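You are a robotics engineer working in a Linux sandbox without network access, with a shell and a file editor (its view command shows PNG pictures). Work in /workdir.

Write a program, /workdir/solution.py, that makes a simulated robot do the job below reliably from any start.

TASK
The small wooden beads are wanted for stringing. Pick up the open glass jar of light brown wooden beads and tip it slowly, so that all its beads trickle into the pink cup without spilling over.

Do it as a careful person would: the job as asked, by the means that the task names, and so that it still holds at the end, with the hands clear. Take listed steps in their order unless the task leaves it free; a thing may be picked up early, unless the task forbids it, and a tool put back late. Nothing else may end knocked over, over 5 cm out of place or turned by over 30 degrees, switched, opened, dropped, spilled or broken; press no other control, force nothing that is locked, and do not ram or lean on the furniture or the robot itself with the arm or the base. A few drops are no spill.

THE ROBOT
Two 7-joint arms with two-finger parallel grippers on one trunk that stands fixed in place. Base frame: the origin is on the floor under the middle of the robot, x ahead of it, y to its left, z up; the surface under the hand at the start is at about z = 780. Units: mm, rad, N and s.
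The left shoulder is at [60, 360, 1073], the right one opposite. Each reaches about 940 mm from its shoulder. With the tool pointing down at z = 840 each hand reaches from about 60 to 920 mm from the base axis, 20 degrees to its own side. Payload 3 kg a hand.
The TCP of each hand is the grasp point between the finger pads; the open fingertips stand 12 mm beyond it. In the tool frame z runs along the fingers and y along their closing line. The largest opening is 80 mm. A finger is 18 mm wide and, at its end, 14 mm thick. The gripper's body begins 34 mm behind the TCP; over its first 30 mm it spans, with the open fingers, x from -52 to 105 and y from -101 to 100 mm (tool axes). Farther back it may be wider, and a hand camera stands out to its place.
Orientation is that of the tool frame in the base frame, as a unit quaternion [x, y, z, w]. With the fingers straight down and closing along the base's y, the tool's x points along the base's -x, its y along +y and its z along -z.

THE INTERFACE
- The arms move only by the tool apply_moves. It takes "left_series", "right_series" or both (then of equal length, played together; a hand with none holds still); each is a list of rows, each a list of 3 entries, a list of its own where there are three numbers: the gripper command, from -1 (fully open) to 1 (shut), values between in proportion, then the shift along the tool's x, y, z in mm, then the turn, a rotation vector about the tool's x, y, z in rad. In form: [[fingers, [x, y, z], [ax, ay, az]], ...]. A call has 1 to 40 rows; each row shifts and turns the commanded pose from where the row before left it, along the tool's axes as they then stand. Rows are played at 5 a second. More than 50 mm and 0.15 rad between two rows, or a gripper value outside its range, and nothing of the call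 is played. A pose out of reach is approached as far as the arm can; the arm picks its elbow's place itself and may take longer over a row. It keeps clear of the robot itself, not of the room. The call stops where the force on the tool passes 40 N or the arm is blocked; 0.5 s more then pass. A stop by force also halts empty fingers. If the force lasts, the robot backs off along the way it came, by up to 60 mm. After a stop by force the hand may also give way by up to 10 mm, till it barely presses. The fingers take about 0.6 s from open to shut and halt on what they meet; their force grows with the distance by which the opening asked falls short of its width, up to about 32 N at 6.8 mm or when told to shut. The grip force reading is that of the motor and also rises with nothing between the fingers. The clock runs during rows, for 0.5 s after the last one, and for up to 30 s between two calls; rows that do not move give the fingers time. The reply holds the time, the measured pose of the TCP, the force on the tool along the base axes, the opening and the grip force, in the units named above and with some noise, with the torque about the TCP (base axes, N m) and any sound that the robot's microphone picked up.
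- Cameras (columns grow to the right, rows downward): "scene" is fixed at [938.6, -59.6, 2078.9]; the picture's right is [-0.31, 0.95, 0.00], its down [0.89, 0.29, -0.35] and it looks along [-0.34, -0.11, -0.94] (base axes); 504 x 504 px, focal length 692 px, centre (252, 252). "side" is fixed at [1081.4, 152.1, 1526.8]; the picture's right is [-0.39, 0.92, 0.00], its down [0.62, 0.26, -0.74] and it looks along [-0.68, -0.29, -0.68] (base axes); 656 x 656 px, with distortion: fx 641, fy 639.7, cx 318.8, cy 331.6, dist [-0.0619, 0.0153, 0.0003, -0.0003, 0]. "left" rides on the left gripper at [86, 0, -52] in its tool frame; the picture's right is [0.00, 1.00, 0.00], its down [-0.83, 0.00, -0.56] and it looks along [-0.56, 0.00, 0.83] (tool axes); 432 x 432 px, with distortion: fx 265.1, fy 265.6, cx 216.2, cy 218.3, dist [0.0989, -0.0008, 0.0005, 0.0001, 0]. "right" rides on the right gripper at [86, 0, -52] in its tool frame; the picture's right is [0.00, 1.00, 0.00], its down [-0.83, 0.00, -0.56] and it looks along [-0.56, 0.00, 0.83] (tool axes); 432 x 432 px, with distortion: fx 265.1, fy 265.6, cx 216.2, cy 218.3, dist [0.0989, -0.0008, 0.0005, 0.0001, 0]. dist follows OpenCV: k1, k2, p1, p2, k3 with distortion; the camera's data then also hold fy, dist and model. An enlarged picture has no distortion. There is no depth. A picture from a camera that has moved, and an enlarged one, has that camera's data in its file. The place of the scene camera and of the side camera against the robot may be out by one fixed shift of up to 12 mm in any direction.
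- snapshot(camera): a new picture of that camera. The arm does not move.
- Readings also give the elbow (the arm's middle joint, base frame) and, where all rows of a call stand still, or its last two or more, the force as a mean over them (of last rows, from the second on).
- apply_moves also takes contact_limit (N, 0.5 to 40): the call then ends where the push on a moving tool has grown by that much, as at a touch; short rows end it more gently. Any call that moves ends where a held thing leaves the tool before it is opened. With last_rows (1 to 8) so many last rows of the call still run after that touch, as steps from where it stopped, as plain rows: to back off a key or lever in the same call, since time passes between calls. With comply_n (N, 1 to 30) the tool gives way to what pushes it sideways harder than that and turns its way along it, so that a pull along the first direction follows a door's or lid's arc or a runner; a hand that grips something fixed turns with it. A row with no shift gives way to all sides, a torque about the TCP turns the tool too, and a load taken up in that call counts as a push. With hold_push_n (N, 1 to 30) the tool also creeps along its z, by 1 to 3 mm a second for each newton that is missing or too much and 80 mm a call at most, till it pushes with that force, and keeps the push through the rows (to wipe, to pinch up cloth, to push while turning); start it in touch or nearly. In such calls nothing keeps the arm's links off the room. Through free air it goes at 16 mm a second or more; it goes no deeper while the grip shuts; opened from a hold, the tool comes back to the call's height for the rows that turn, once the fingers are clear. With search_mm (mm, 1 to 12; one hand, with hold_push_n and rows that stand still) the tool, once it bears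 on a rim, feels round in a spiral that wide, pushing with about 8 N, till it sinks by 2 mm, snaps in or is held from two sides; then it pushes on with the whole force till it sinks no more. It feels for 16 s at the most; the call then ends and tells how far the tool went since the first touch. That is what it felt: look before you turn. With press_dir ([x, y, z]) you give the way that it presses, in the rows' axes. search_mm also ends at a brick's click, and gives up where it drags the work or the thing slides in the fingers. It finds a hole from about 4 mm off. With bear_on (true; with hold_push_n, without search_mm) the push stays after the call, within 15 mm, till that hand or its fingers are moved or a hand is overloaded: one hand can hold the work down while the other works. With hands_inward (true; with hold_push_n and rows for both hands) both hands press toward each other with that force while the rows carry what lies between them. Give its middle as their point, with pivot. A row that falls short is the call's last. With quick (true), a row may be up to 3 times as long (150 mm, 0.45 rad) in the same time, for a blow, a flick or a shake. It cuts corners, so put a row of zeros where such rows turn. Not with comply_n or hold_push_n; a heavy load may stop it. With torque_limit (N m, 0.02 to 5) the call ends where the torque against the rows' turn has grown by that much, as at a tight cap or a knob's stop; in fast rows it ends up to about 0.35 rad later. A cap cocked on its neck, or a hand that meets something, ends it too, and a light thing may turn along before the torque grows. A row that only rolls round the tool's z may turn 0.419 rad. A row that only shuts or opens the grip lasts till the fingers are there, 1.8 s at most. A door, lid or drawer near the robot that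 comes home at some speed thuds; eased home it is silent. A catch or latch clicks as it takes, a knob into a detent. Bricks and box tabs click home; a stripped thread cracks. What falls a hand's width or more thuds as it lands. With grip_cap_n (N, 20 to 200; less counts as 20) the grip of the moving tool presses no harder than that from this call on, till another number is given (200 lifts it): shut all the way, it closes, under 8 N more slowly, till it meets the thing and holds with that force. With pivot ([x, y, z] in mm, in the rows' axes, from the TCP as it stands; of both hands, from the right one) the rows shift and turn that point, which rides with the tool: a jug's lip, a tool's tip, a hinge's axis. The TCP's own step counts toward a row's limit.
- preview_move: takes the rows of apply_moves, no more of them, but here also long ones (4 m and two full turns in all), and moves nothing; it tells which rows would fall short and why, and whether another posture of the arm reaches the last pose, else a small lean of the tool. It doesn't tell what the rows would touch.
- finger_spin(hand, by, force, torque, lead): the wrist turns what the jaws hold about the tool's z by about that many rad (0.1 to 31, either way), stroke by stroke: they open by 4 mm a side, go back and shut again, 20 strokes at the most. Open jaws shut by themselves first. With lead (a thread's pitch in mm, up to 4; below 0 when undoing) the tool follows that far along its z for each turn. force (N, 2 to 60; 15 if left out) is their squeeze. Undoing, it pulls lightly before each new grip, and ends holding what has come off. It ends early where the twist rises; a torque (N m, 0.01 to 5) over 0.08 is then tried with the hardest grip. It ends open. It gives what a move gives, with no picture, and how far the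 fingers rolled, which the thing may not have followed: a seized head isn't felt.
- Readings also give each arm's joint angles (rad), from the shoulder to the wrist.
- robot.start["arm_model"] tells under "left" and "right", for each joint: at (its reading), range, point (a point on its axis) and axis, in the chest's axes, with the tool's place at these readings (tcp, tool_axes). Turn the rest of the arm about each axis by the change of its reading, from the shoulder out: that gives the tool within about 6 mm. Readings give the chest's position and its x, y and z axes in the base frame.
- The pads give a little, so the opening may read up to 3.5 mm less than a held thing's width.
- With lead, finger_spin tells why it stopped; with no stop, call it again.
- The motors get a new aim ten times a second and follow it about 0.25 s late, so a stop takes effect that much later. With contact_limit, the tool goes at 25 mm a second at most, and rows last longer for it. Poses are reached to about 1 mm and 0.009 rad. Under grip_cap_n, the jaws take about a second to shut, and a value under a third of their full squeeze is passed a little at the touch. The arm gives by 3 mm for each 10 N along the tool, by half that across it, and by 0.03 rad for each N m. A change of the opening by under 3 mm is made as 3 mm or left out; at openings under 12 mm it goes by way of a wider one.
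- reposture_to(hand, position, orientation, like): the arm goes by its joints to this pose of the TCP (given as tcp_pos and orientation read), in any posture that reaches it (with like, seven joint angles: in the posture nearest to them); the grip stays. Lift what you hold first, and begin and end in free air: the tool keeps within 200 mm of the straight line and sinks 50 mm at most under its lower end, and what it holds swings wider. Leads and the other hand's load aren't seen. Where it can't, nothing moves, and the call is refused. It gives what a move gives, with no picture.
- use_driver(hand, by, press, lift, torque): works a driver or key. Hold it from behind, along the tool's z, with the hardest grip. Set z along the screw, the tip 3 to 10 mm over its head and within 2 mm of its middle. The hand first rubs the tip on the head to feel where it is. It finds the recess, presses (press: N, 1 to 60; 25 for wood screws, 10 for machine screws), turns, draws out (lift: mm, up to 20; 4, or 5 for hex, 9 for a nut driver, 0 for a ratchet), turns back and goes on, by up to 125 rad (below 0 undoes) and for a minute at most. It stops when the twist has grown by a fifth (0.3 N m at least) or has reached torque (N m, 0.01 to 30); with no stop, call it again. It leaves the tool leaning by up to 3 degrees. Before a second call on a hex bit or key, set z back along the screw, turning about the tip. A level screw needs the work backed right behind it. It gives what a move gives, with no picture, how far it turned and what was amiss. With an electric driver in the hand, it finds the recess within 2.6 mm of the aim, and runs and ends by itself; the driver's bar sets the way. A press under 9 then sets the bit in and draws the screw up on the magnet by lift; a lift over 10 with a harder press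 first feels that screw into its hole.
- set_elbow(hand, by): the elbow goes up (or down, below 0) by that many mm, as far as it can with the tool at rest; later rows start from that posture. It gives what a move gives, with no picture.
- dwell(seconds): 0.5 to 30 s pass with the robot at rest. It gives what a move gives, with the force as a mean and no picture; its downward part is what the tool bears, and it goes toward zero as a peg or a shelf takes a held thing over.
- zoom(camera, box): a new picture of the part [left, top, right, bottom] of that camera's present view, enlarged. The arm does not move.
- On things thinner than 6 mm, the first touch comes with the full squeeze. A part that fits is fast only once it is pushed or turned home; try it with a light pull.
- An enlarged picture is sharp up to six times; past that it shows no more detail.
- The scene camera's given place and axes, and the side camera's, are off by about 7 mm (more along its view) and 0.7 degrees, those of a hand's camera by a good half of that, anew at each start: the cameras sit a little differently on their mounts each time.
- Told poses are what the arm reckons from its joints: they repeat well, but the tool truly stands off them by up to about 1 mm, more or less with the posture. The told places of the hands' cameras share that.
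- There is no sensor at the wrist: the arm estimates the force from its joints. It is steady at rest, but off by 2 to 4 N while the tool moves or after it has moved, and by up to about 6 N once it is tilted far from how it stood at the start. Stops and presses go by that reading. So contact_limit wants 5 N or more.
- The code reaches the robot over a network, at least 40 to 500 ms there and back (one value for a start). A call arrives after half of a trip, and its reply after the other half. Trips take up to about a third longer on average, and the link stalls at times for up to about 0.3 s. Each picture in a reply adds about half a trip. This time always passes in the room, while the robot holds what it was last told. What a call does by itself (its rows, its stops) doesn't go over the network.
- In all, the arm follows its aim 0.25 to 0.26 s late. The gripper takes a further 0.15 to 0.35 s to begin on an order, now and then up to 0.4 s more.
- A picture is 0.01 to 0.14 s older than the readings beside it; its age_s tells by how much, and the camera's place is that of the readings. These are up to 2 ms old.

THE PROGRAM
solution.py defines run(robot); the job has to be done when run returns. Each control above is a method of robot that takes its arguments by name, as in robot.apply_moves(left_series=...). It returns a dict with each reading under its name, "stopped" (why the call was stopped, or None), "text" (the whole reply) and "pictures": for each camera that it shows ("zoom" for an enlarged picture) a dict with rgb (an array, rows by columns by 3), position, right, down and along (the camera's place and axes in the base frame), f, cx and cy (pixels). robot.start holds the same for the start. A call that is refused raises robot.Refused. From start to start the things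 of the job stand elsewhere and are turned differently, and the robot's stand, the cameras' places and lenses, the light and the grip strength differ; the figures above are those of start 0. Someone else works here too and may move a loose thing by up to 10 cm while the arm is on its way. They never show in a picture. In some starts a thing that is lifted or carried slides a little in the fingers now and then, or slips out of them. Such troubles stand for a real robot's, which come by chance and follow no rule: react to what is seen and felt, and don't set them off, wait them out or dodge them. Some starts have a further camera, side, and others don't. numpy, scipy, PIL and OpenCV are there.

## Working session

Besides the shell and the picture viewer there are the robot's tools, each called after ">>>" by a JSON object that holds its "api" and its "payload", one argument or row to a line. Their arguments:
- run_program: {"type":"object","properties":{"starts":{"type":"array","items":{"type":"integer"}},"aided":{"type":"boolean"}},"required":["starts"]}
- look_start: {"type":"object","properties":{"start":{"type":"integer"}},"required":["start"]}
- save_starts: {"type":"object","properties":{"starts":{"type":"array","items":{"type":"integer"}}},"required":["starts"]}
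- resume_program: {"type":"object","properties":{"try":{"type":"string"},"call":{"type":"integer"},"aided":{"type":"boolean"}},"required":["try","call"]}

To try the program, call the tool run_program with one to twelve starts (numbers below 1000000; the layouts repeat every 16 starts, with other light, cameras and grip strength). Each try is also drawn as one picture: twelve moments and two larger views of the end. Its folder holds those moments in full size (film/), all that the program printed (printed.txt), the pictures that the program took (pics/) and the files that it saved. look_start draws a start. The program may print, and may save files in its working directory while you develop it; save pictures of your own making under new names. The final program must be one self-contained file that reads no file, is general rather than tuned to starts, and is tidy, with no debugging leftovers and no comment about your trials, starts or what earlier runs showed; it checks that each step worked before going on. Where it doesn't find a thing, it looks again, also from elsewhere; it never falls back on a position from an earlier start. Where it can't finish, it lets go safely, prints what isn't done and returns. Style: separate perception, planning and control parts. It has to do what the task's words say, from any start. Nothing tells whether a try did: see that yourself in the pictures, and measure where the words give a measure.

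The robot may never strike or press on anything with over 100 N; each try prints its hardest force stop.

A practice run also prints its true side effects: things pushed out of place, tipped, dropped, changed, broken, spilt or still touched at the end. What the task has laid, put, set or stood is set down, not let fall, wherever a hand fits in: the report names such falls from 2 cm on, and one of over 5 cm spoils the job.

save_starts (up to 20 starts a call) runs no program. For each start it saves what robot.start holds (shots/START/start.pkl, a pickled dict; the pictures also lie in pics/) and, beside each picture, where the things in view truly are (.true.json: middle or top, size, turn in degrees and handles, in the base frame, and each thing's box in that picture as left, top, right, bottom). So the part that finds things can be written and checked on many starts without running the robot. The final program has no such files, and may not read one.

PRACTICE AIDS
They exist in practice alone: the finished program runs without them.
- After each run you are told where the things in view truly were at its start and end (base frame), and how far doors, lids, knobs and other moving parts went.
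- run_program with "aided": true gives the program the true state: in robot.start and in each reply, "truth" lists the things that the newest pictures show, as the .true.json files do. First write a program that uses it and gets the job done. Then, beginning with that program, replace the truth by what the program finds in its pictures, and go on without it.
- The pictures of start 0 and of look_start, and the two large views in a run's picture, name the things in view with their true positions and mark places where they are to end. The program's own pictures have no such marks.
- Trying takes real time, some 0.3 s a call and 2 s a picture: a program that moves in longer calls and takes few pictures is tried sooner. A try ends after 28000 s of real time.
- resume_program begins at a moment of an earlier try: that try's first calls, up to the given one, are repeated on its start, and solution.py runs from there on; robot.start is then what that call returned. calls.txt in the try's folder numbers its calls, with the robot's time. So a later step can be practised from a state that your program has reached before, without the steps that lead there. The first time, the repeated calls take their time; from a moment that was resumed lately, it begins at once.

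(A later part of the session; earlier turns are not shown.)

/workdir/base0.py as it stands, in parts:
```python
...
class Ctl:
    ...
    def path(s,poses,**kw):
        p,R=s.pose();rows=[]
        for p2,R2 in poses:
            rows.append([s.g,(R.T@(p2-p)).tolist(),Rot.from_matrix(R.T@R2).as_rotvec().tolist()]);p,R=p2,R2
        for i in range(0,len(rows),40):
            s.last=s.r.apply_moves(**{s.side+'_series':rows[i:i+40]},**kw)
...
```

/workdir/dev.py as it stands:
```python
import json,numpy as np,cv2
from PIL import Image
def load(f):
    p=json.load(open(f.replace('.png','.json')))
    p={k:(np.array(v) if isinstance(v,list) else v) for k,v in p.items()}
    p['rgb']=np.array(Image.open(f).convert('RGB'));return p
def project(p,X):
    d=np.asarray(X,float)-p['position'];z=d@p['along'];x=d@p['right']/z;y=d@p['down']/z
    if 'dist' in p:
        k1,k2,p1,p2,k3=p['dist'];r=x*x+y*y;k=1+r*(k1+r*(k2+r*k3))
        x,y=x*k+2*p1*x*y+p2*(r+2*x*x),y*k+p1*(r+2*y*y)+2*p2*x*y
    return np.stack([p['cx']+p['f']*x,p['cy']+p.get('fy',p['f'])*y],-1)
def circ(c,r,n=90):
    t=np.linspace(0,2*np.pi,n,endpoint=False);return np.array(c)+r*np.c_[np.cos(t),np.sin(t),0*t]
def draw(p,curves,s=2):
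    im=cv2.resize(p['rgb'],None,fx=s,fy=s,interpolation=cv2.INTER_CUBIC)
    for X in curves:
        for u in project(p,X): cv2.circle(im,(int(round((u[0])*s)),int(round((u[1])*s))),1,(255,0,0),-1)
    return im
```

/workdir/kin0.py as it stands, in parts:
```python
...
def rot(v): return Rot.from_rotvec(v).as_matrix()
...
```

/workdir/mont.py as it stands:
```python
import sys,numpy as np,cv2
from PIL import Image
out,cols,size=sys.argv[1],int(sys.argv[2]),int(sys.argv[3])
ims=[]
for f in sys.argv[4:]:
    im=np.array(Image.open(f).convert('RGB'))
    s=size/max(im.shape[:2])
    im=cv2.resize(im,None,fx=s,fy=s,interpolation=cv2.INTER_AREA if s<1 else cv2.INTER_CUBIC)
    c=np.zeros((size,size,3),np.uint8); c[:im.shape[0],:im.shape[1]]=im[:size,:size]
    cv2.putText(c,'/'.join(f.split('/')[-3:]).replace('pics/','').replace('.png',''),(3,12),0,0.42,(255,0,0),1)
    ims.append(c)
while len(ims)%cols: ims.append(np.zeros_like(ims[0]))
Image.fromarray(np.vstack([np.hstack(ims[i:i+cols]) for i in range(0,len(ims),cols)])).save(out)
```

>>> {"api": "run_program", "payload": {
  "starts": [9],
  "aided": true
}}

```text
start 9: the program ran to its end; ended at 64 s after 49 calls; force stops 0; side effects: none; picture: runs/004_start9/film.png
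truly, at the start (base frame, mm): jar of wooden beads middle [662.0, 71.0, 829.0], turned -54.0 degrees; weighing cup middle [519.0, -146.0, 818.0], turned 48.0 degrees; lid middle [658.0, -212.0, 874.0], turned -135.0 degrees; jar of turquoise glass beads middle [658.0, -212.0, 829.0], turned -135.0 degrees; water jug middle [718.0, -364.0, 852.0], turned -45.0 degrees; lid middle [707.0, -127.0, 787.0], turned -135.0 degrees
truly, at the end (base frame, mm): jar of wooden beads middle [662.0, 71.0, 829.0], turned -54.0 degrees; weighing cup middle [519.0, -146.0, 818.0], turned 48.0 degrees; lid middle [707.0, -127.0, 787.0], turned -135.0 degrees; start key of the ultrasonic cleaner middle [844.0, -51.0, 831.0], slid to -0.0 (shut 0.0, open 2.0); lid middle [658.0, -212.0, 874.0], turned -135.0 degrees; jar of turquoise glass beads middle [658.0, -212.0, 829.0], turned -135.0 degrees; ultrasonic cleaner middle [902.0, -110.0, 833.0], turned -135.0 degrees; water jug middle [718.0, -364.0, 852.0], turned -45.0 degrees; lid of the ultrasonic cleaner middle [911.0, -119.0, 890.0], turned to -0.0 degrees (shut 0.0, open 102.0); bead scale middle [1029.0, 53.0, 793.0], turned -135.0 degrees
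truly, parts that move: start key of the ultrasonic cleaner slides from 0 (shut) to 2 (open) mm: -0 at the start, -0 to -0 on the way, -0 at the end; bead scale tare button slides from 0 (shut) to 2 (open) mm: -0 at the start, -0 to -0 on the way, -0 at the end; lid of the ultrasonic cleaner turns from 0 (shut) to 102 (open) degrees: -0 at the start, -0 to -0 on the way, -0 at the end
.5, -1.1, 0.4] M [0.08, 0.02, -0.19] w 79.7 0.0 []
c 12.4 None [658.1, 77.0, 841.6] q [-0.016, 0.67, 0.326, 2.016, 2.152, 0.853, 0.279] F [1.8, 2.0, 1.4] M [0.04, 0.19, -0.45] w 79.7 0.0 []
grip 14.3 None [658.2, 77.1, 841.7] q [-0.016, 0.67, 0.326, 2.016, 2.15, 0.853, 0.279] F [1.0, 1.9, 1.3] M [0.03, 0.16, -0.37] w 71.0 43.2 []
lift 16.1 None [658.4, 76.5, 941.9] q [-0.037, 0.433, 0.37, 2.093, 2.098, 0.777, 0.473] F [1.5, 1.6, -2.4] M [0.0, 0.04, -0.27] w 71.0 42.6 []
over 18.3 None [556.8, -111.0, 938.1] q [0.157, 0.599, 0.454, 1.899, 1.562, 0.92, 0.698] F [2.2, -1.6, -0.1] M [0.24, -0.02, -0.31] w 70.7 42.9 []
50 23.9 None [574.1, -109.6, 909.2] q [0.403, 0.546, 0.363, 1.899, 1.332, 0.337, 0.34] F [-0.6, 3.3, -2.7] M [-0.23, 0.07, -0.14] w 70.7 43.1 []
60 26.5 None [578.9, -117.8, 904.3] q [0.445, 0.571, 0.333, 1.871, 1.203, 0.309, 0.265] F [0.4, -0.3, -0.9] M [0.1, 0.1, -0.08] w 70.7 43.0 []
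70 29.3 None [579.0, -127.4, 904.2] q [0.45, 0.592, 0.361, 1.855, 1.182, 0.241, 0.068] F [0.1, 2.3, -0.7] M [-0.01, 0.12, -0.05] w 70.7 43.3 []
80 32.3 None [576.6, -135.2, 905.8] q [0.417, 0.609, 0.429, 1.848, 1.203, 0.171, -0.183] F [0.8, 0.5, -0.7] M [0.05, 0.11, -0.09] w 70.7 43.1 []
90 35.1 None [574.0, -144.0, 906.0] q [0.346, 0.651, 0.545, 1.826, 1.279, 0.091, -0.506] F [0.1, 0.5, -2.4] M [-0.11, 0.07, 0.03] w 70.7 42.9 []
100 38.0 None [566.2, -149.8, 910.6] q [0.194, 0.716, 0.744, 1.798, 1.504, 0.038, -1.033] F [2.3, -1.2, -2.1] M [0.1, 0.29, -0.18] w 70.7 43.4 []
110 40.8 None [559.1, -155.0, 913.0] q [0.15, 0.737, 0.784, 1.766, 1.819, 0.094, -1.581] F [1.4, 1.7, -0.9] M [0.06, 0.24, -0.13] w 70.7 42.9 []
120 43.7 None [550.7, -155.7, 915.3] q [0.122, 0.71, 0.763, 1.815, 1.897, 0.25, -1.854] F [2.1, 1.1, 0.1] M [0.19, 0.22, -0.27] w 70.7 42.3 []
130 46.5 None [541.3, -156.3, 918.3] q [0.075, 0.702, 0.757, 1.871, 1.901, 0.435, -2.059] F [2.9, 0.5, 0.3] M [0.21, 0.2, -0.39] w 70.7 42.4 []
140 49.4 None [534.8, -153.5, 917.6] q [0.028, 0.726, 0.747, 1.902, 1.81, 0.621, -2.203] F [1.5, -0.6, 1.2] M [0.33, 0.16, -0.19] w 70.7 43.2 []
back 56.0 None [555.6, -111.4, 940.3] q [0.119, 0.606, 0.497, 1.901, 1.538, 0.906, 0.703] F [2.4, -1.4, 0.1] M [0.26, 0.01, -0.29] w 70.7 42.9 []
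down 60.8 None [658.5, 77.5, 842.0] q [-0.065, 0.681, 0.379, 2.009, 2.126, 0.826, 0.281] F [5.3, 0.2, 0.0] M [0.09, 0.36, -0.58] w 70.7 43.4 []
out 63.8 None [611.2, 158.0, 842.2] q [-0.197, 0.555, 0.339, 2.241, 2.049, 0.967, 0.255] F [2.0, -1.2, 0.9] M [0.1, 0.15, -0.21] w 79.9 0.2 []
```

```bash
cd /workdir; ls runs/004_start9/pics/*.png | xargs -n1 basename | tr '\n' ' '; python3 mont.py view/a.png 6 325 $(ls runs/004_start9/pics/*.png | tail -21)
```

```text
000_left.png 000_right.png 000_scene.png 000_side.png 004_zoom.png 005_zoom.png 007_zoom.png 008_zoom.png 016_left.png 020_left.png 021_zoom.png 024_left.png 025_zoom.png 027_left.png 028_zoom.png 031_left.png 032_zoom.png 034_left.png 035_zoom.png 038_left.png 039_zoom.png 041_left.png 042_zoom.png 045_left.png 046_zoom.png 048_left.png 049_zoom.png 058_zoom.png 059_zoom.png 
```

View /workdir/view/a.png

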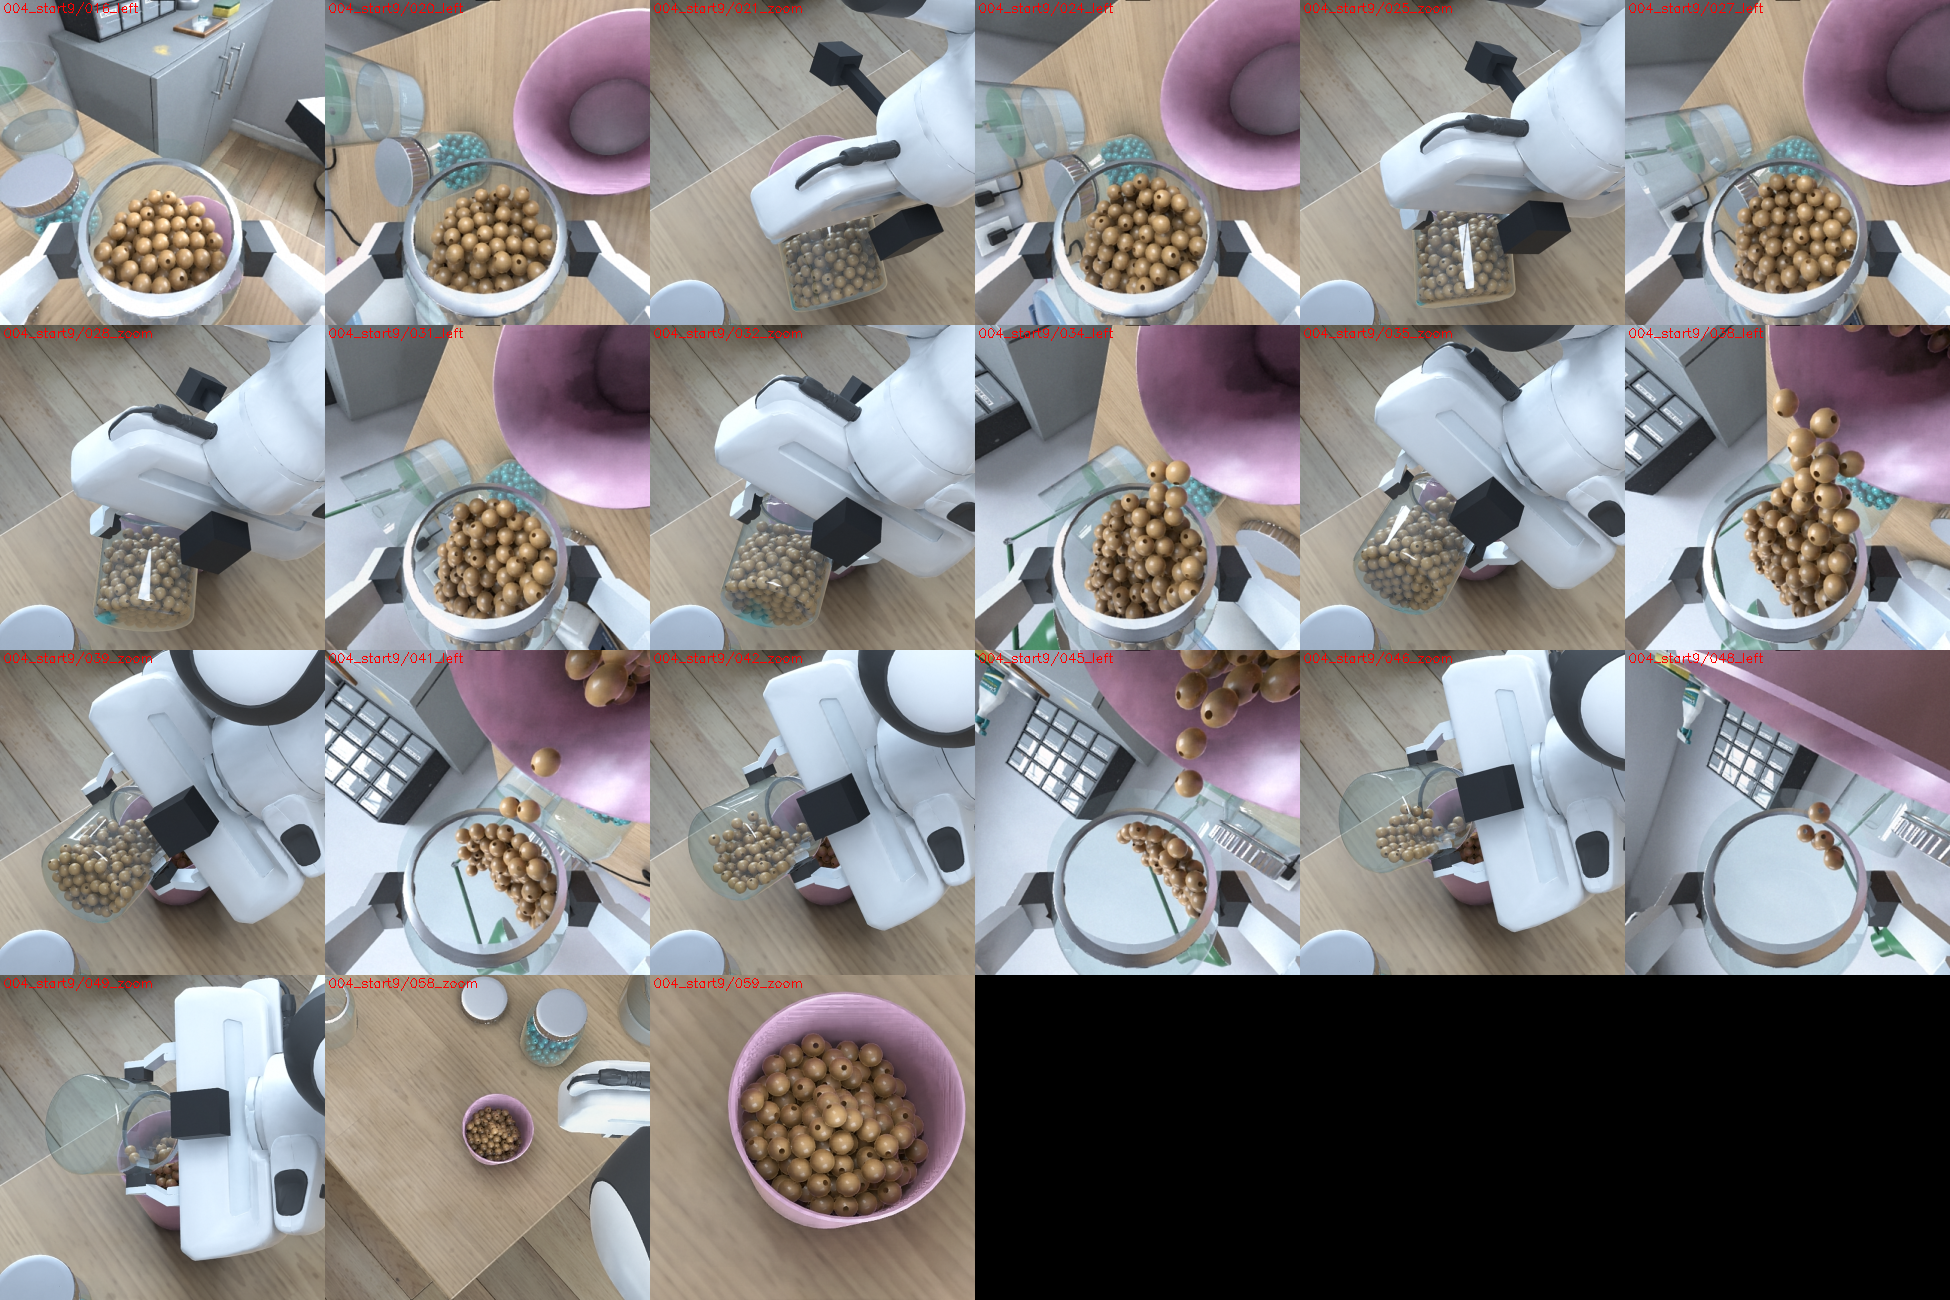

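```bash
cd /workdir; head -4 runs/004_start9/printed.txt; cat > /tmp/c.py <<'E'
import sys; sys.path.insert(0,'/workdir')
from dev import *
ims=[]
for f in ['004','005','007','008']:
    p=load(f'runs/004_start9/pics/{f}_zoom.png');print({k:v for k,v in p.items() if k!='rgb'})
    im=cv2.resize(p['rgb'],None,fx=2,fy=2,interpolation=cv2.INTER_CUBIC)
    for g in range(0,432,50):
        for h in range(0,432,50): cv2.drawMarker(im,(2*g,2*h),(255,0,0),cv2.MARKER_CROSS,8)
        cv2.putText(im,str(g),(2*g+2,12),0,.45,(255,0,0));cv2.putText(im,str(g),(2,2*g+14),0,.45,(255,0,0))
    ims.append(im)
Image.fromarray(np.vstack([np.hstack(ims[:2]),np.hstack(ims[2:])])).save('view/a.png')
E
python3 /tmp/c.py
```

```text
rep 3.4 None [586.5, 201.0, 901.5] q [-0.208, 0.319, 0.262, 2.402, 1.97, 1.033, 0.377] F [2.4, -1.1, 0.4] M [0.08, 0.02, -0.18] w 79.9 0.1 []
g 5.2 None [586.5, 201.0, 901.6] q [-0.208, 0.319, 0.262, 2.402, 1.97, 1.033, 0.377] F [2.5, -1.0, 0.4] M [0.09, 0.02, -0.18] w 20.5 0.0 []
g 7.6 None [586.5, 201.0, 901.7] q [-0.208, 0.319, 0.262, 2.402, 1.97, 1.033, 0.377] F [2.5, -1.1, 0.4] M [0.08, 0.02, -0.19] w 79.7 0.0 []
c 12.4 None [658.1, 77.0, 841.6] q [-0.016, 0.67, 0.326, 2.016, 2.152, 0.853, 0.279] F [1.8, 2.0, 1.4] M [0.04, 0.19, -0.45] w 79.7 0.0 []
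{'position': array([573.1, 225.4, 998.6]), 'right': array([-0.8646, -0.5024,  0.0046]), 'down': array([-0.383 ,  0.6531, -0.6532]), 'along': array([ 0.3251, -0.5665, -0.7572]), 'f': 561.0, 'cx': 432.4, 'cy': 5.0, 'age_s': 0.09}
{'position': array([573.1, 225.4, 998.6]), 'right': array([-0.8647, -0.5023,  0.0046]), 'down': array([-0.383 ,  0.6532, -0.6532]), 'along': array([ 0.3251, -0.5666, -0.7572]), 'f': 561.0, 'cx': 0.4, 'cy': 5.0, 'age_s': 0.09}
{'position': array([573.2, 225.4, 998.6]), 'right': array([-0.8646, -0.5024,  0.0046]), 'down': array([-0.383 ,  0.6532, -0.6532]), 'along': array([ 0.3252, -0.5665, -0.7572]), 'f': 561.0, 'cx': 432.4, 'cy': 5.0, 'age_s': 0.084}
{'position': array([573.1, 225.4, 998.6]), 'right': array([-0.8646, -0.5024,  0.0046]), 'down': array([-0.383 ,  0.6532, -0.6532]), 'along': array([ 0.3251, -0.5665, -0.7572]), 'f': 561.0, 'cx': 0.4, 'cy': 5.0, 'age_s': 0.081}
```

View /workdir/view/a.png

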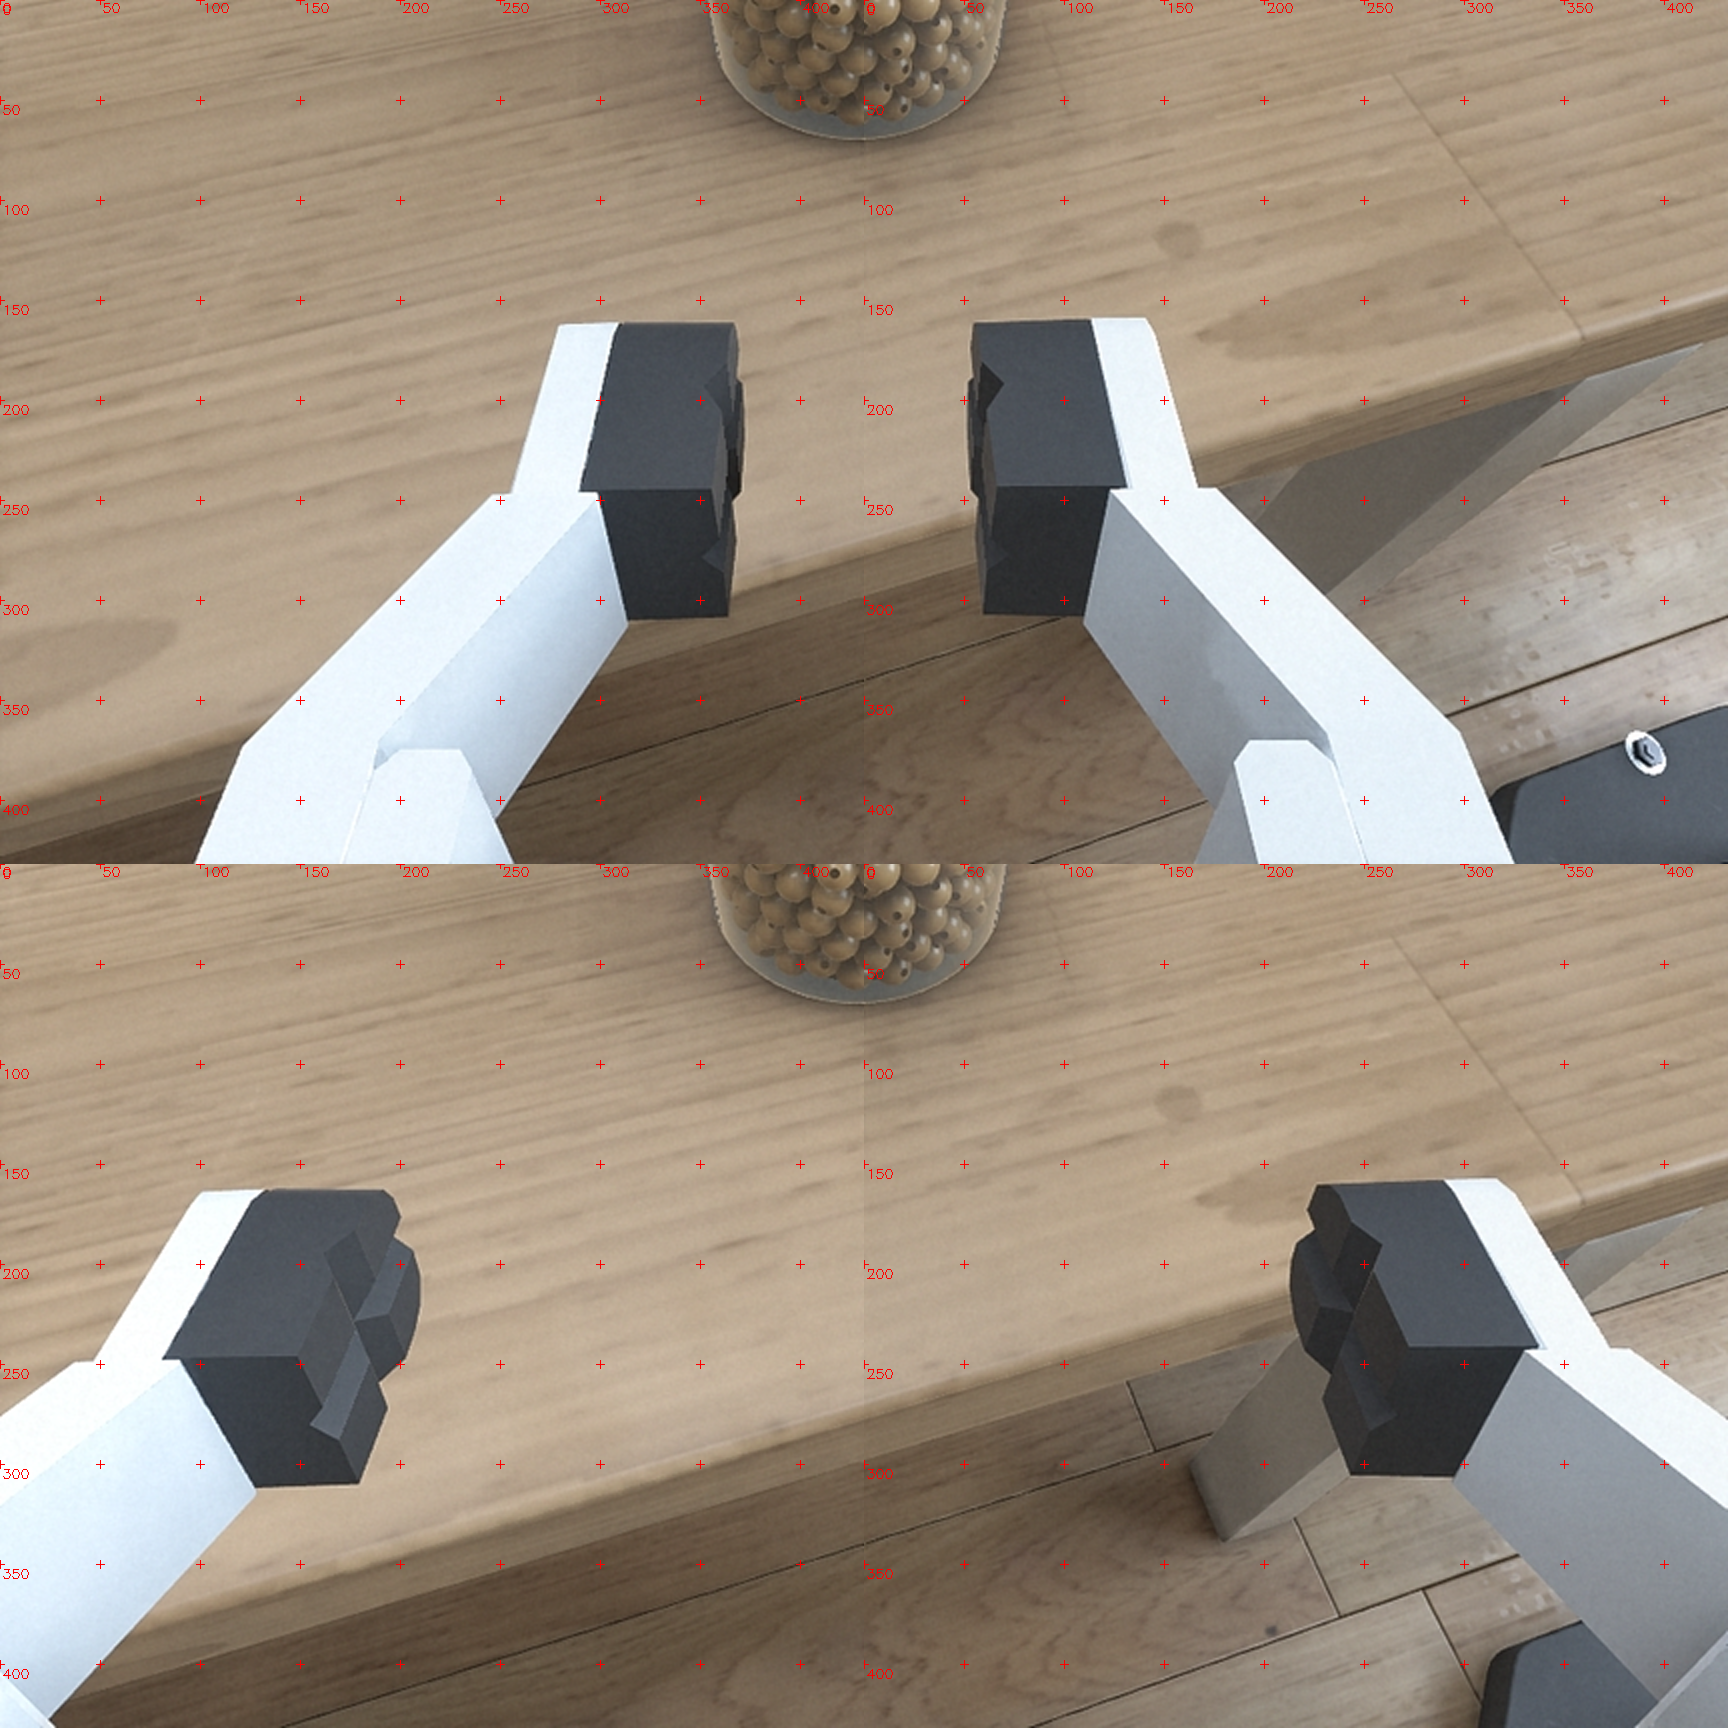

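```bash
cd /workdir; cat > /tmp/i.py <<'E'
import sys; sys.path.insert(0,'/workdir')
from kin0 import *
from scipy.optimize import least_squares
np.set_printoptions(precision=2,suppress=True)
pts=dict(A=[(580,491),(1127,487),(162,1359),(1539,1347)],B=[(711,489),(996,486),(298,1357),(1409,1346)],C=[(728,616),(983,613),(359,1483),(1351,1475)],
D=[(627,619),(1085,616),(254,1487),(1455,1477)],E=[(620,323),(1090,319),(266,1189),(1445,1181)],F=[(734,322),(974,323),(384,1190),(1317,1185)],G=[(559,324),(1146,318),(202,1192),(1497,1178)],
H=[(511,493),(1198,487),(95,1361),(1610,1348)],I=[(493,494),(1217,488),(76,1362),(1630,1349)],K=[(628,625),(1084,623),(256,1494),(1452,1483)],P=[(613,335),(1094,333),(250,1203),(1458,1194)],Q=[(555,336),(1155,332),(190,1205),(1516,1194)])
C=np.array([[0,1,0],[-.827,0,-.5622],[-.5622,0,.827]]);c0=np.array([86.3,0,-52.1])
def res(v):
    Cc=C@rot(np.r_[v[0],0,v[1]]).T if 0 else rot([0,v[0],v[1]])@C;c=c0+[0,v[2],0];r=[]
    for k,(n,o) in enumerate(pts.items()):
        X=v[3+3*k:6+3*k]
        for (u,w),s,op in zip(o,[-1,1,-1,1],[20.5,20.5,79.7,79.7]):
            d=Cc@(np.array([X[0],s*(op/2+X[1]),X[2]])-c)
            r+=[u/2-432.4-561*d[0]/d[2],(w%864)/2-5-561*d[1]/d[2]]
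    return np.array(r)
s=least_squares(res,np.r_[0,0,0,np.tile([5,5,0],len(pts))]);print(np.abs(s.fun).max(),s.fun.std(),np.degrees(s.x[:2]),s.x[2])
for n,X in zip(pts,s.x[3:].reshape(-1,3)): print(n,X)
E
python3 /tmp/i.py
```

```text
1.596998295381752 0.5396167312418994 [-0.27 -0.37] 0.5920985043045552
A [13.07  9.25 -5.13]
B [12.79 -0.04 -4.83]
C [-4.54 -0.01 -4.87]
D [-4.01  8.   -5.38]
E [12.12  9.39 10.81]
F [10.34 -0.01 12.11]
G [12.09 14.27 10.84]
H [12.79 14.32 -5.05]
I [12.9  15.58 -5.2 ]
K [-4.8   7.99 -5.49]
P [13.09  9.34  8.63]
Q [12.95 14.22  8.69]
```

>>> {"api": "save_starts", "payload": {
  "starts": [16,17,18,19,20,21,22,23,24,25,26,27,28,29,30,31,32,33,34,35]
}}

```text
shots/16: start.pkl, pics/000_scene.true.json, pics/000_right.true.json, pics/000_left.true.json, pics/000_side.true.json
shots/17: start.pkl, pics/000_scene.true.json, pics/000_right.true.json, pics/000_left.true.json
shots/18: start.pkl, pics/000_scene.true.json, pics/000_right.true.json, pics/000_left.true.json, pics/000_side.true.json
shots/19: start.pkl, pics/000_scene.true.json, pics/000_right.true.json, pics/000_left.true.json, pics/000_side.true.json
shots/20: start.pkl, pics/000_scene.true.json, pics/000_right.true.json, pics/000_left.true.json, pics/000_side.true.json
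shots/21: start.pkl, pics/000_scene.true.json, pics/000_right.true.json, pics/000_left.true.json, pics/000_side.true.json
shots/22: start.pkl, pics/000_scene.true.json, pics/000_right.true.json, pics/000_left.true.json, pics/000_side.true.json
shots/23: start.pkl, pics/000_scene.true.json, pics/000_right.true.json, pics/000_left.true.json, pics/000_side.true.json
shots/24: start.pkl, pics/000_scene.true.json, pics/000_right.true.json, pics/000_left.true.json, pics/000_side.true.json
shots/25: start.pkl, pics/000_scene.true.json, pics/000_right.true.json, pics/000_left.true.json, pics/000_side.true.json
shots/26: start.pkl, pics/000_scene.true.json, pics/000_right.true.json, pics/000_left.true.json, pics/000_side.true.json
shots/27: start.pkl, pics/000_scene.true.json, pics/000_right.true.json, pics/000_left.true.json
shots/28: start.pkl, pics/000_scene.true.json, pics/000_right.true.json, pics/000_left.true.json, pics/000_side.true.json
shots/29: start.pkl, pics/000_scene.true.json, pics/000_right.true.json, pics/000_left.true.json, pics/000_side.true.json
shots/30: start.pkl, pics/000_scene.true.json, pics/000_right.true.json, pics/000_left.true.json, pics/000_side.true.json
shots/31: start.pkl, pics/000_scene.true.json, pics/000_right.true.json, pics/000_left.true.json
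shots/32: start.pkl, pics/000_scene.true.json, pics/000_right.true.json, pics/000_left.true.json, pics/000_side.true.json
shots/33: start.pkl, pics/000_scene.true.json, pics/000_right.true.json, pics/000_left.true.json, pics/000_side.true.json
shots/34: start.pkl, pics/000_scene.true.json, pics/000_right.true.json, pics/000_left.true.json, pics/000_side.true.json
shots/35: start.pkl, pics/000_scene.true.json, pics/000_right.true.json, pics/000_left.true.json, pics/000_side.true.json
```

```bash
cd /workdir; python3 -c "
from PIL import Image
im=Image.open('runs/004_start9/film.png');print(im.size)"
```

```text
(1280, 1000)
```

View /workdir/runs/004_start9/film.png

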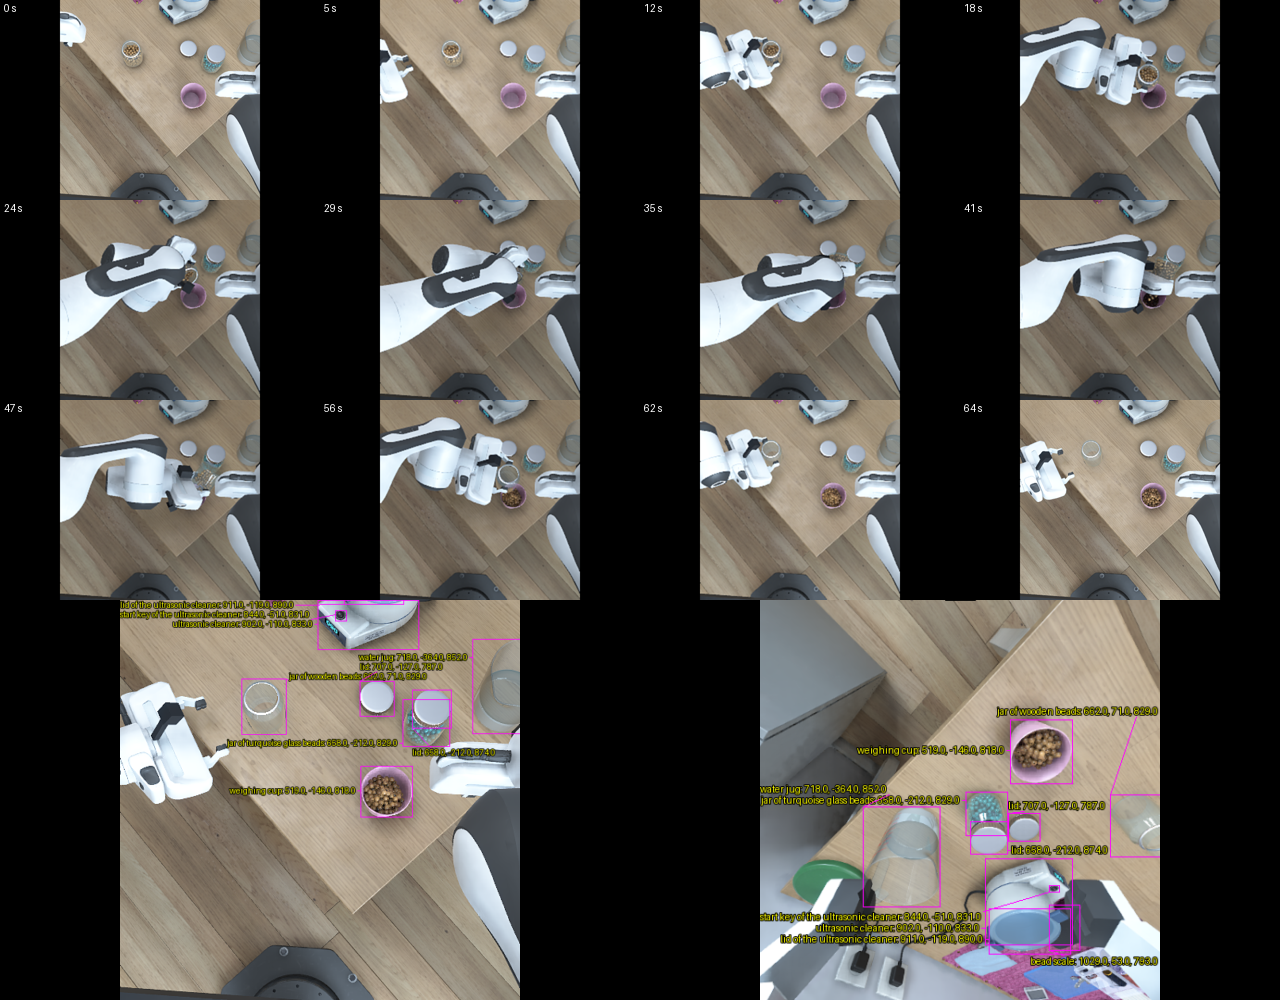

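```bash
cd /workdir; mkdir -p src; cat > src/a_head.py <<'E'
"""Pours the wooden beads from their open jar into the pink cup and stands the jar back.

The left hand takes the jar from the side with its camera on top, so that the camera
sees into the jar's mouth and watches the grip and the cup while the jar is tipped.
Lengths are in mm, angles in rad unless a name says otherwise; places are in the base frame.
"""
import itertools
from collections import namedtuple

import cv2
import numpy as np
from scipy import ndimage
from scipy.optimize import least_squares, minimize
from scipy.spatial.transform import Rotation

UP = np.array([0.0, 0.0, 1.0])
TABLE_Z = 780.0

JAR_RADIUS, JAR_HEIGHT, LIP_RADIUS = 36.0, 98.0, 27.5
JAR_PROFILE = ([0.0, 72.0, 85.0, JAR_HEIGHT], [JAR_RADIUS, JAR_RADIUS, 29.5, LIP_RADIUS])
RING_HEIGHT, RING_RADIUS = 85.0, 28.3  # the shiny collar at the foot of the jar's neck
CUP_HEIGHT, CUP_FOOT_RADIUS, CUP_RIM_RADIUS = 75.0, 31.0, 41.5


class Trouble(Exception):
    """A step failed in a way that the program cannot mend."""


class Pose(namedtuple("Pose", "pos rot")):
    """A rigid placement; a @ b composes two of them."""

    def __matmul__(self, other):
        return Pose(self.pos + self.rot @ other.pos, self.rot @ other.rot)

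    def inverse(self):
        return Pose(-self.rot.T @ self.pos, self.rot.T)

    def apply(self, points):
        return np.asarray(points) @ self.rot.T + self.pos

    def shifted(self, offset):
        return Pose(self.pos + offset, self.rot)


def turn(vector):
    return Rotation.from_rotvec(vector).as_matrix()


def turn_vector(matrix):
    return Rotation.from_matrix(matrix).as_rotvec()


def level(heading):
    """The horizontal unit vector of a heading."""
    return np.array([np.cos(heading), np.sin(heading), 0.0])


def on_table(xy, height=0.0):
    return np.array([xy[0], xy[1], TABLE_Z + height])


def unit_circle(count):
    angles = np.linspace(0.0, 2 * np.pi, count, endpoint=False)
    return np.stack([np.cos(angles), np.sin(angles), np.zeros(count)], axis=-1)


def grid_offsets(reach, step):
    """Horizontal offsets on a square grid, within reach of the origin."""
    ticks = np.arange(-np.floor(reach / step), np.floor(reach / step) + 1) * step
    offsets = np.array([(x, y, 0.0) for x in ticks for y in ticks])
    return offsets[np.linalg.norm(offsets, axis=1) <= reach + 1e-6]
E
cat > src/b_see.py <<'E'


# ----------------------------------------------------------------------------------------
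# Perception
# ----------------------------------------------------------------------------------------

WORK_AREA = ((250.0, 1050.0), (-520.0, 450.0))

# Edges of a fingertip as the hand camera sees them: tool x, distance from the pad's face, tool z.
FINGER_EDGES = np.array([
    [[7.9, 2.0, 10.9], [7.9, 13.5, 10.9]],
    [[8.8, 9.3, 8.0], [8.8, 9.25, -4.5]],
    [[8.7, 14.25, 8.0], [8.7, 14.3, -4.5]],
    [[7.0, 8.0, -5.4], [-7.5, 8.0, -5.4]],
    [[-8.6, 0.8, -5.1], [-8.6, 7.2, -5.1]],
    [[-8.7, 0.0, -4.5], [-8.7, 0.0, 1.0]],
])


class View:
    """A picture with its camera; shift corrects the camera's told place."""

    def __init__(self, picture, shift=np.zeros(3)):
        self.rgb = picture["rgb"].astype(np.float32)
        self.size = np.array(self.rgb.shape[1::-1])
        self.origin = np.asarray(picture["position"], float) + shift
        self.axes = np.array([picture["right"], picture["down"], picture["along"]], float)
        self.focal = np.array([picture["f"], picture.get("fy", picture["f"])], float)
        self.centre = np.array([picture["cx"], picture["cy"]], float) - 0.5
        self.dist = np.array(picture.get("dist", np.zeros(5)), float)

    def project(self, points):
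        """Pixels of points; what lies far outside the view gets a pixel far outside."""
        local = (np.asarray(points) - self.origin) @ self.axes.T
        depth = np.maximum(local[..., 2], 1e-3)
        x, y = local[..., 0] / depth, local[..., 1] / depth
        k1, k2, p1, p2, k3 = self.dist
        r2 = np.minimum(x * x + y * y, 2.0)
        radial = 1 + r2 * (k1 + r2 * (k2 + r2 * k3))
        xy = np.minimum(np.abs(x * y), 1.0) * np.sign(x * y)
        bent = np.stack([x * radial + 2 * p1 * xy + p2 * (r2 + 2 * np.minimum(x * x, 2.0)),
                         y * radial + 2 * p2 * xy + p1 * (r2 + 2 * np.minimum(y * y, 2.0))], axis=-1)
        pixels = np.clip(bent * self.focal + self.centre, -1e4, 1e4)
        return np.where(local[..., 2:] > 1.0, pixels, -1e4)

    def rays(self, pixels):
        flat = ((np.asarray(pixels, float) - self.centre) / self.focal).reshape(-1, 1, 2)
        flat = cv2.undistortPoints(flat, np.eye(3), self.dist).reshape(-1, 2)
        return np.column_stack([flat, np.ones(len(flat))]) @ self.axes

    def on_plane(self, pixels, z):
        """Where the pixels' rays meet a level plane (or several, along a new middle axis)."""
        rays = self.rays(pixels)[:, None, :]
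        reach = (np.atleast_1d(z) - self.origin[2]) / np.minimum(rays[..., 2], -1e-3)
        return self.origin + rays * reach[..., None]

    def holds(self, pixels, margin=0.0):
        return ((pixels >= margin) & (pixels <= self.size - 1 - margin)).all(axis=-1)

    def pixels_per_mm(self, point):
        return self.focal[0] / max((np.asarray(point) - self.origin) @ self.axes[2], 1.0)

    def sample(self, image, points, outside=np.nan):
        return read_pixels(image, self.project(points), outside)

    def chroma(self, weights, blur):
        """A colour contrast that doesn't depend on brightness."""
        rgb = cv2.GaussianBlur(self.rgb, (0, 0), blur)
        return rgb @ np.array(weights, np.float32) / (rgb.sum(axis=2) + 30.0)

    def warmth(self, blur=0.7):
        """Wood is warm; glass rims, metal and the robot are not."""
        return self.chroma((1, 0, -1), blur)

    def pinkness(self, blur=0.8):
        """Pink against the colour of the wood in the same picture."""
        pink = self.chroma((1, -2, 1), blur)
        wood = (self.warmth() > 0.05) & (np.abs(pink) < 0.06)
        return pink - (np.median(pink[wood]) if wood.mean() > 0.03 else 0.0)

    def woodiness(self):
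        return (self.warmth(1.0) > 0.04) & (np.abs(self.pinkness(1.0)) < 0.06)

    def outline_mask(self, points):
        """The pixels inside the convex outline of points."""
        mask = np.zeros(self.rgb.shape[:2], np.uint8)
        pixels = self.project(points)
        pixels = pixels[(np.abs(pixels) < 1e4).all(axis=1)]
        if len(pixels) > 2:
            cv2.fillConvexPoly(mask, cv2.convexHull(np.round(pixels * 8).astype(np.int32)), 1, shift=3)
        return mask > 0


def read_pixels(image, pixels, outside=np.nan):
    return ndimage.map_coordinates(image, [pixels[..., 1], pixels[..., 0]], order=1, cval=outside)


def round_body(heights, radii, count=24):
    """Points on a body of revolution that stands at the origin."""
    return np.vstack([unit_circle(count) * r + UP * h for h, r in zip(heights, radii)])


def cup_body(xy):
    return on_table(xy) + round_body([0.0, CUP_HEIGHT], [CUP_FOOT_RADIUS, CUP_RIM_RADIUS])


def measure_camera_shift(view, tool, opening):
    """How far the hand camera truly sits from its told place (tool axes), from the fingertips' edges."""
    along = np.linspace(0.0, 1.0, 8)[:, None, None]
    points = (FINGER_EDGES[:, 0] * (1 - along) + FINGER_EDGES[:, 1] * along).reshape(-1, 3)
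    tangents = np.tile(FINGER_EDGES[:, 1] - FINGER_EDGES[:, 0], (len(along), 1))
    sides = [np.array([1.0, side, 1.0]) for side in (-1, 1)]
    points = np.vstack([(points + [0, opening / 2, 0]) * side for side in sides])
    tangents = np.vstack([tangents * side for side in sides])
    run = view.project(tool.apply(points + 0.05 * tangents)) - view.project(tool.apply(points))
    normals = run[:, ::-1] * [1, -1] / np.linalg.norm(run, axis=1, keepdims=True)

    def edge_strength(shifts, blur):
        pixels = view.project(tool.apply(points - np.reshape(shifts, (-1, 1, 3))))
        steps = [read_pixels(layer, pixels + blur * normals, 0.0) - read_pixels(layer, pixels - blur * normals, 0.0)
                 for layer in layers[blur]]
        inside = view.holds(pixels, blur)
        return np.mean(np.tanh(np.linalg.norm(steps, axis=0) / 0.5) * inside, axis=1)

    layers = {blur: [cv2.GaussianBlur(np.log(view.rgb[..., k] + 25.0), (0, 0), blur * 0.8) for k in range(3)]
              for blur in (1.0, 2.0)}
    across, depth = np.arange(-12.0, 12.1, 1.0), np.arange(-20.0, 20.1, 2.0)
    shifts = np.array(list(itertools.product(across, across, depth))) @ view.axes @ tool.rot
    strengths = np.concatenate([edge_strength(part, 2.0) for part in np.array_split(shifts, 8)])
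    fits = [minimize(lambda shift: -edge_strength(shift, 1.0)[0], shift, method="Nelder-Mead",
                     options={"initial_simplex": shift + np.vstack([np.zeros(3), np.eye(3)]), "xatol": 0.05})
            for shift in shifts[np.argsort(-strengths)[:4]]]
    best = min(fits, key=lambda fit: fit.fun)
    return best.x, -best.fun


def bead_map(view, plane_z, corner, cells, step):
    """How strongly each cell of a level grid looks like a heap of wooden beads."""
    xs, ys = (corner[k] + step * np.arange(cells[k]) for k in range(2))
    points = np.stack([*np.meshgrid(xs, ys, indexing="ij"), np.full(cells, plane_z)], axis=-1)
    pixels = view.project(points)
    blur = max(0.3, 0.5 * step * view.pixels_per_mm(points.mean(axis=(0, 1))) - 0.3)
    light = read_pixels(cv2.GaussianBlur(np.log(view.rgb.mean(axis=2) + 20.0), (0, 0), blur), pixels, 0.0)
    brown = read_pixels(view.woodiness().astype(np.float32), pixels, 0.0) > 0.5
    brown = ndimage.binary_erosion(ndimage.binary_closing(brown), iterations=2)
    gx, gy = np.gradient(light, step)
    xx, yy, xy = (ndimage.gaussian_filter(g * brown, 4.0 / step) for g in (gx * gx, gy * gy, gx * gy))
    grain_free = (xx + yy) / 2 - np.hypot((xx - yy) / 2, xy)
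    return ndimage.gaussian_filter(np.sqrt(np.maximum(grain_free, 0.0)), 10.0 / step), points


def bead_heaps(view, count=3):
    """The likeliest places of a jar of wooden beads in a view, as (strength, xy), best first."""
    step = 2.0
    cells = [int((high - low) / step) for low, high in WORK_AREA]
    strength, points = bead_map(view, TABLE_Z + 50.0, [low for low, _ in WORK_AREA], cells, step)
    peaks = np.argwhere((strength == ndimage.maximum_filter(strength, 31)) & (strength > 0.004))
    heaps = [(float(strength[i, j]), points[i, j, :2]) for i, j in peaks]
    return sorted(heaps, key=lambda heap: -heap[0])[:count]
E
cat > build.sh <<'E'
#!/bin/bash
cd /workdir; cat src/[a-y]_*.py > lib.py
E
chmod +x build.sh; ./build.sh
cat > t_common.py <<'E'
import pickle,json,glob,os,sys
sys.path.insert(0,'/workdir')
from lib import *
from dev import load
from PIL import Image
np.set_printoptions(precision=2,suppress=True,linewidth=170)
def shot(i):
    s=pickle.load(open(f'/workdir/shots/{i}/start.pkl','rb'))
    T={o['name']:np.array(o['centre']) for f in glob.glob(f'/workdir/shots/{i}/pics/*.true.json') for o in json.load(open(f))['things']}
    return s,T
def tool(s,side='left'): return Pose(np.array(s[side+'_tcp_pos']),Rotation.from_quat(s[side+'_orientation']).as_matrix())
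JAR='jar of wooden beads';CUP='weighing cup'
E
cat > /tmp/t1.py <<'E'
from t_common import *
import time
S=[]
for i in range(36):
    s,T=shot(i);line=f'{i}'
    for side in ('left','right'):
        sh,q=measure_camera_shift(View(s['pictures'][side]),tool(s,side),80.);S.append(sh);line+=f' {sh} {q:.2f}'
    for c in ('scene','side'):
        if c in s['pictures']:
            h=bead_heaps(View(s['pictures'][c]))
            line+=f' | {c} '+' '.join(f'{1000*a:.0f}@{np.linalg.norm(b-T[JAR][:2]):.0f}' for a,b in h)
    print(line)
print(np.mean(S,0),np.std(S,0))
E
time PYTHONPATH=/workdir python3 /tmp/t1.py
```

```text
Traceback (most recent call last):
  File "/tmp/t1.py", line 1, in <module>
    from t_common import *
  File "/workdir/t_common.py", line 3, in <module>
    from lib import *
  File "/workdir/lib.py", line 10, in <module>
    import cv2
ModuleNotFoundError: No module named 'cv2'

real	0m0.129s
user	0m0.106s
sys	0m0.016s
```

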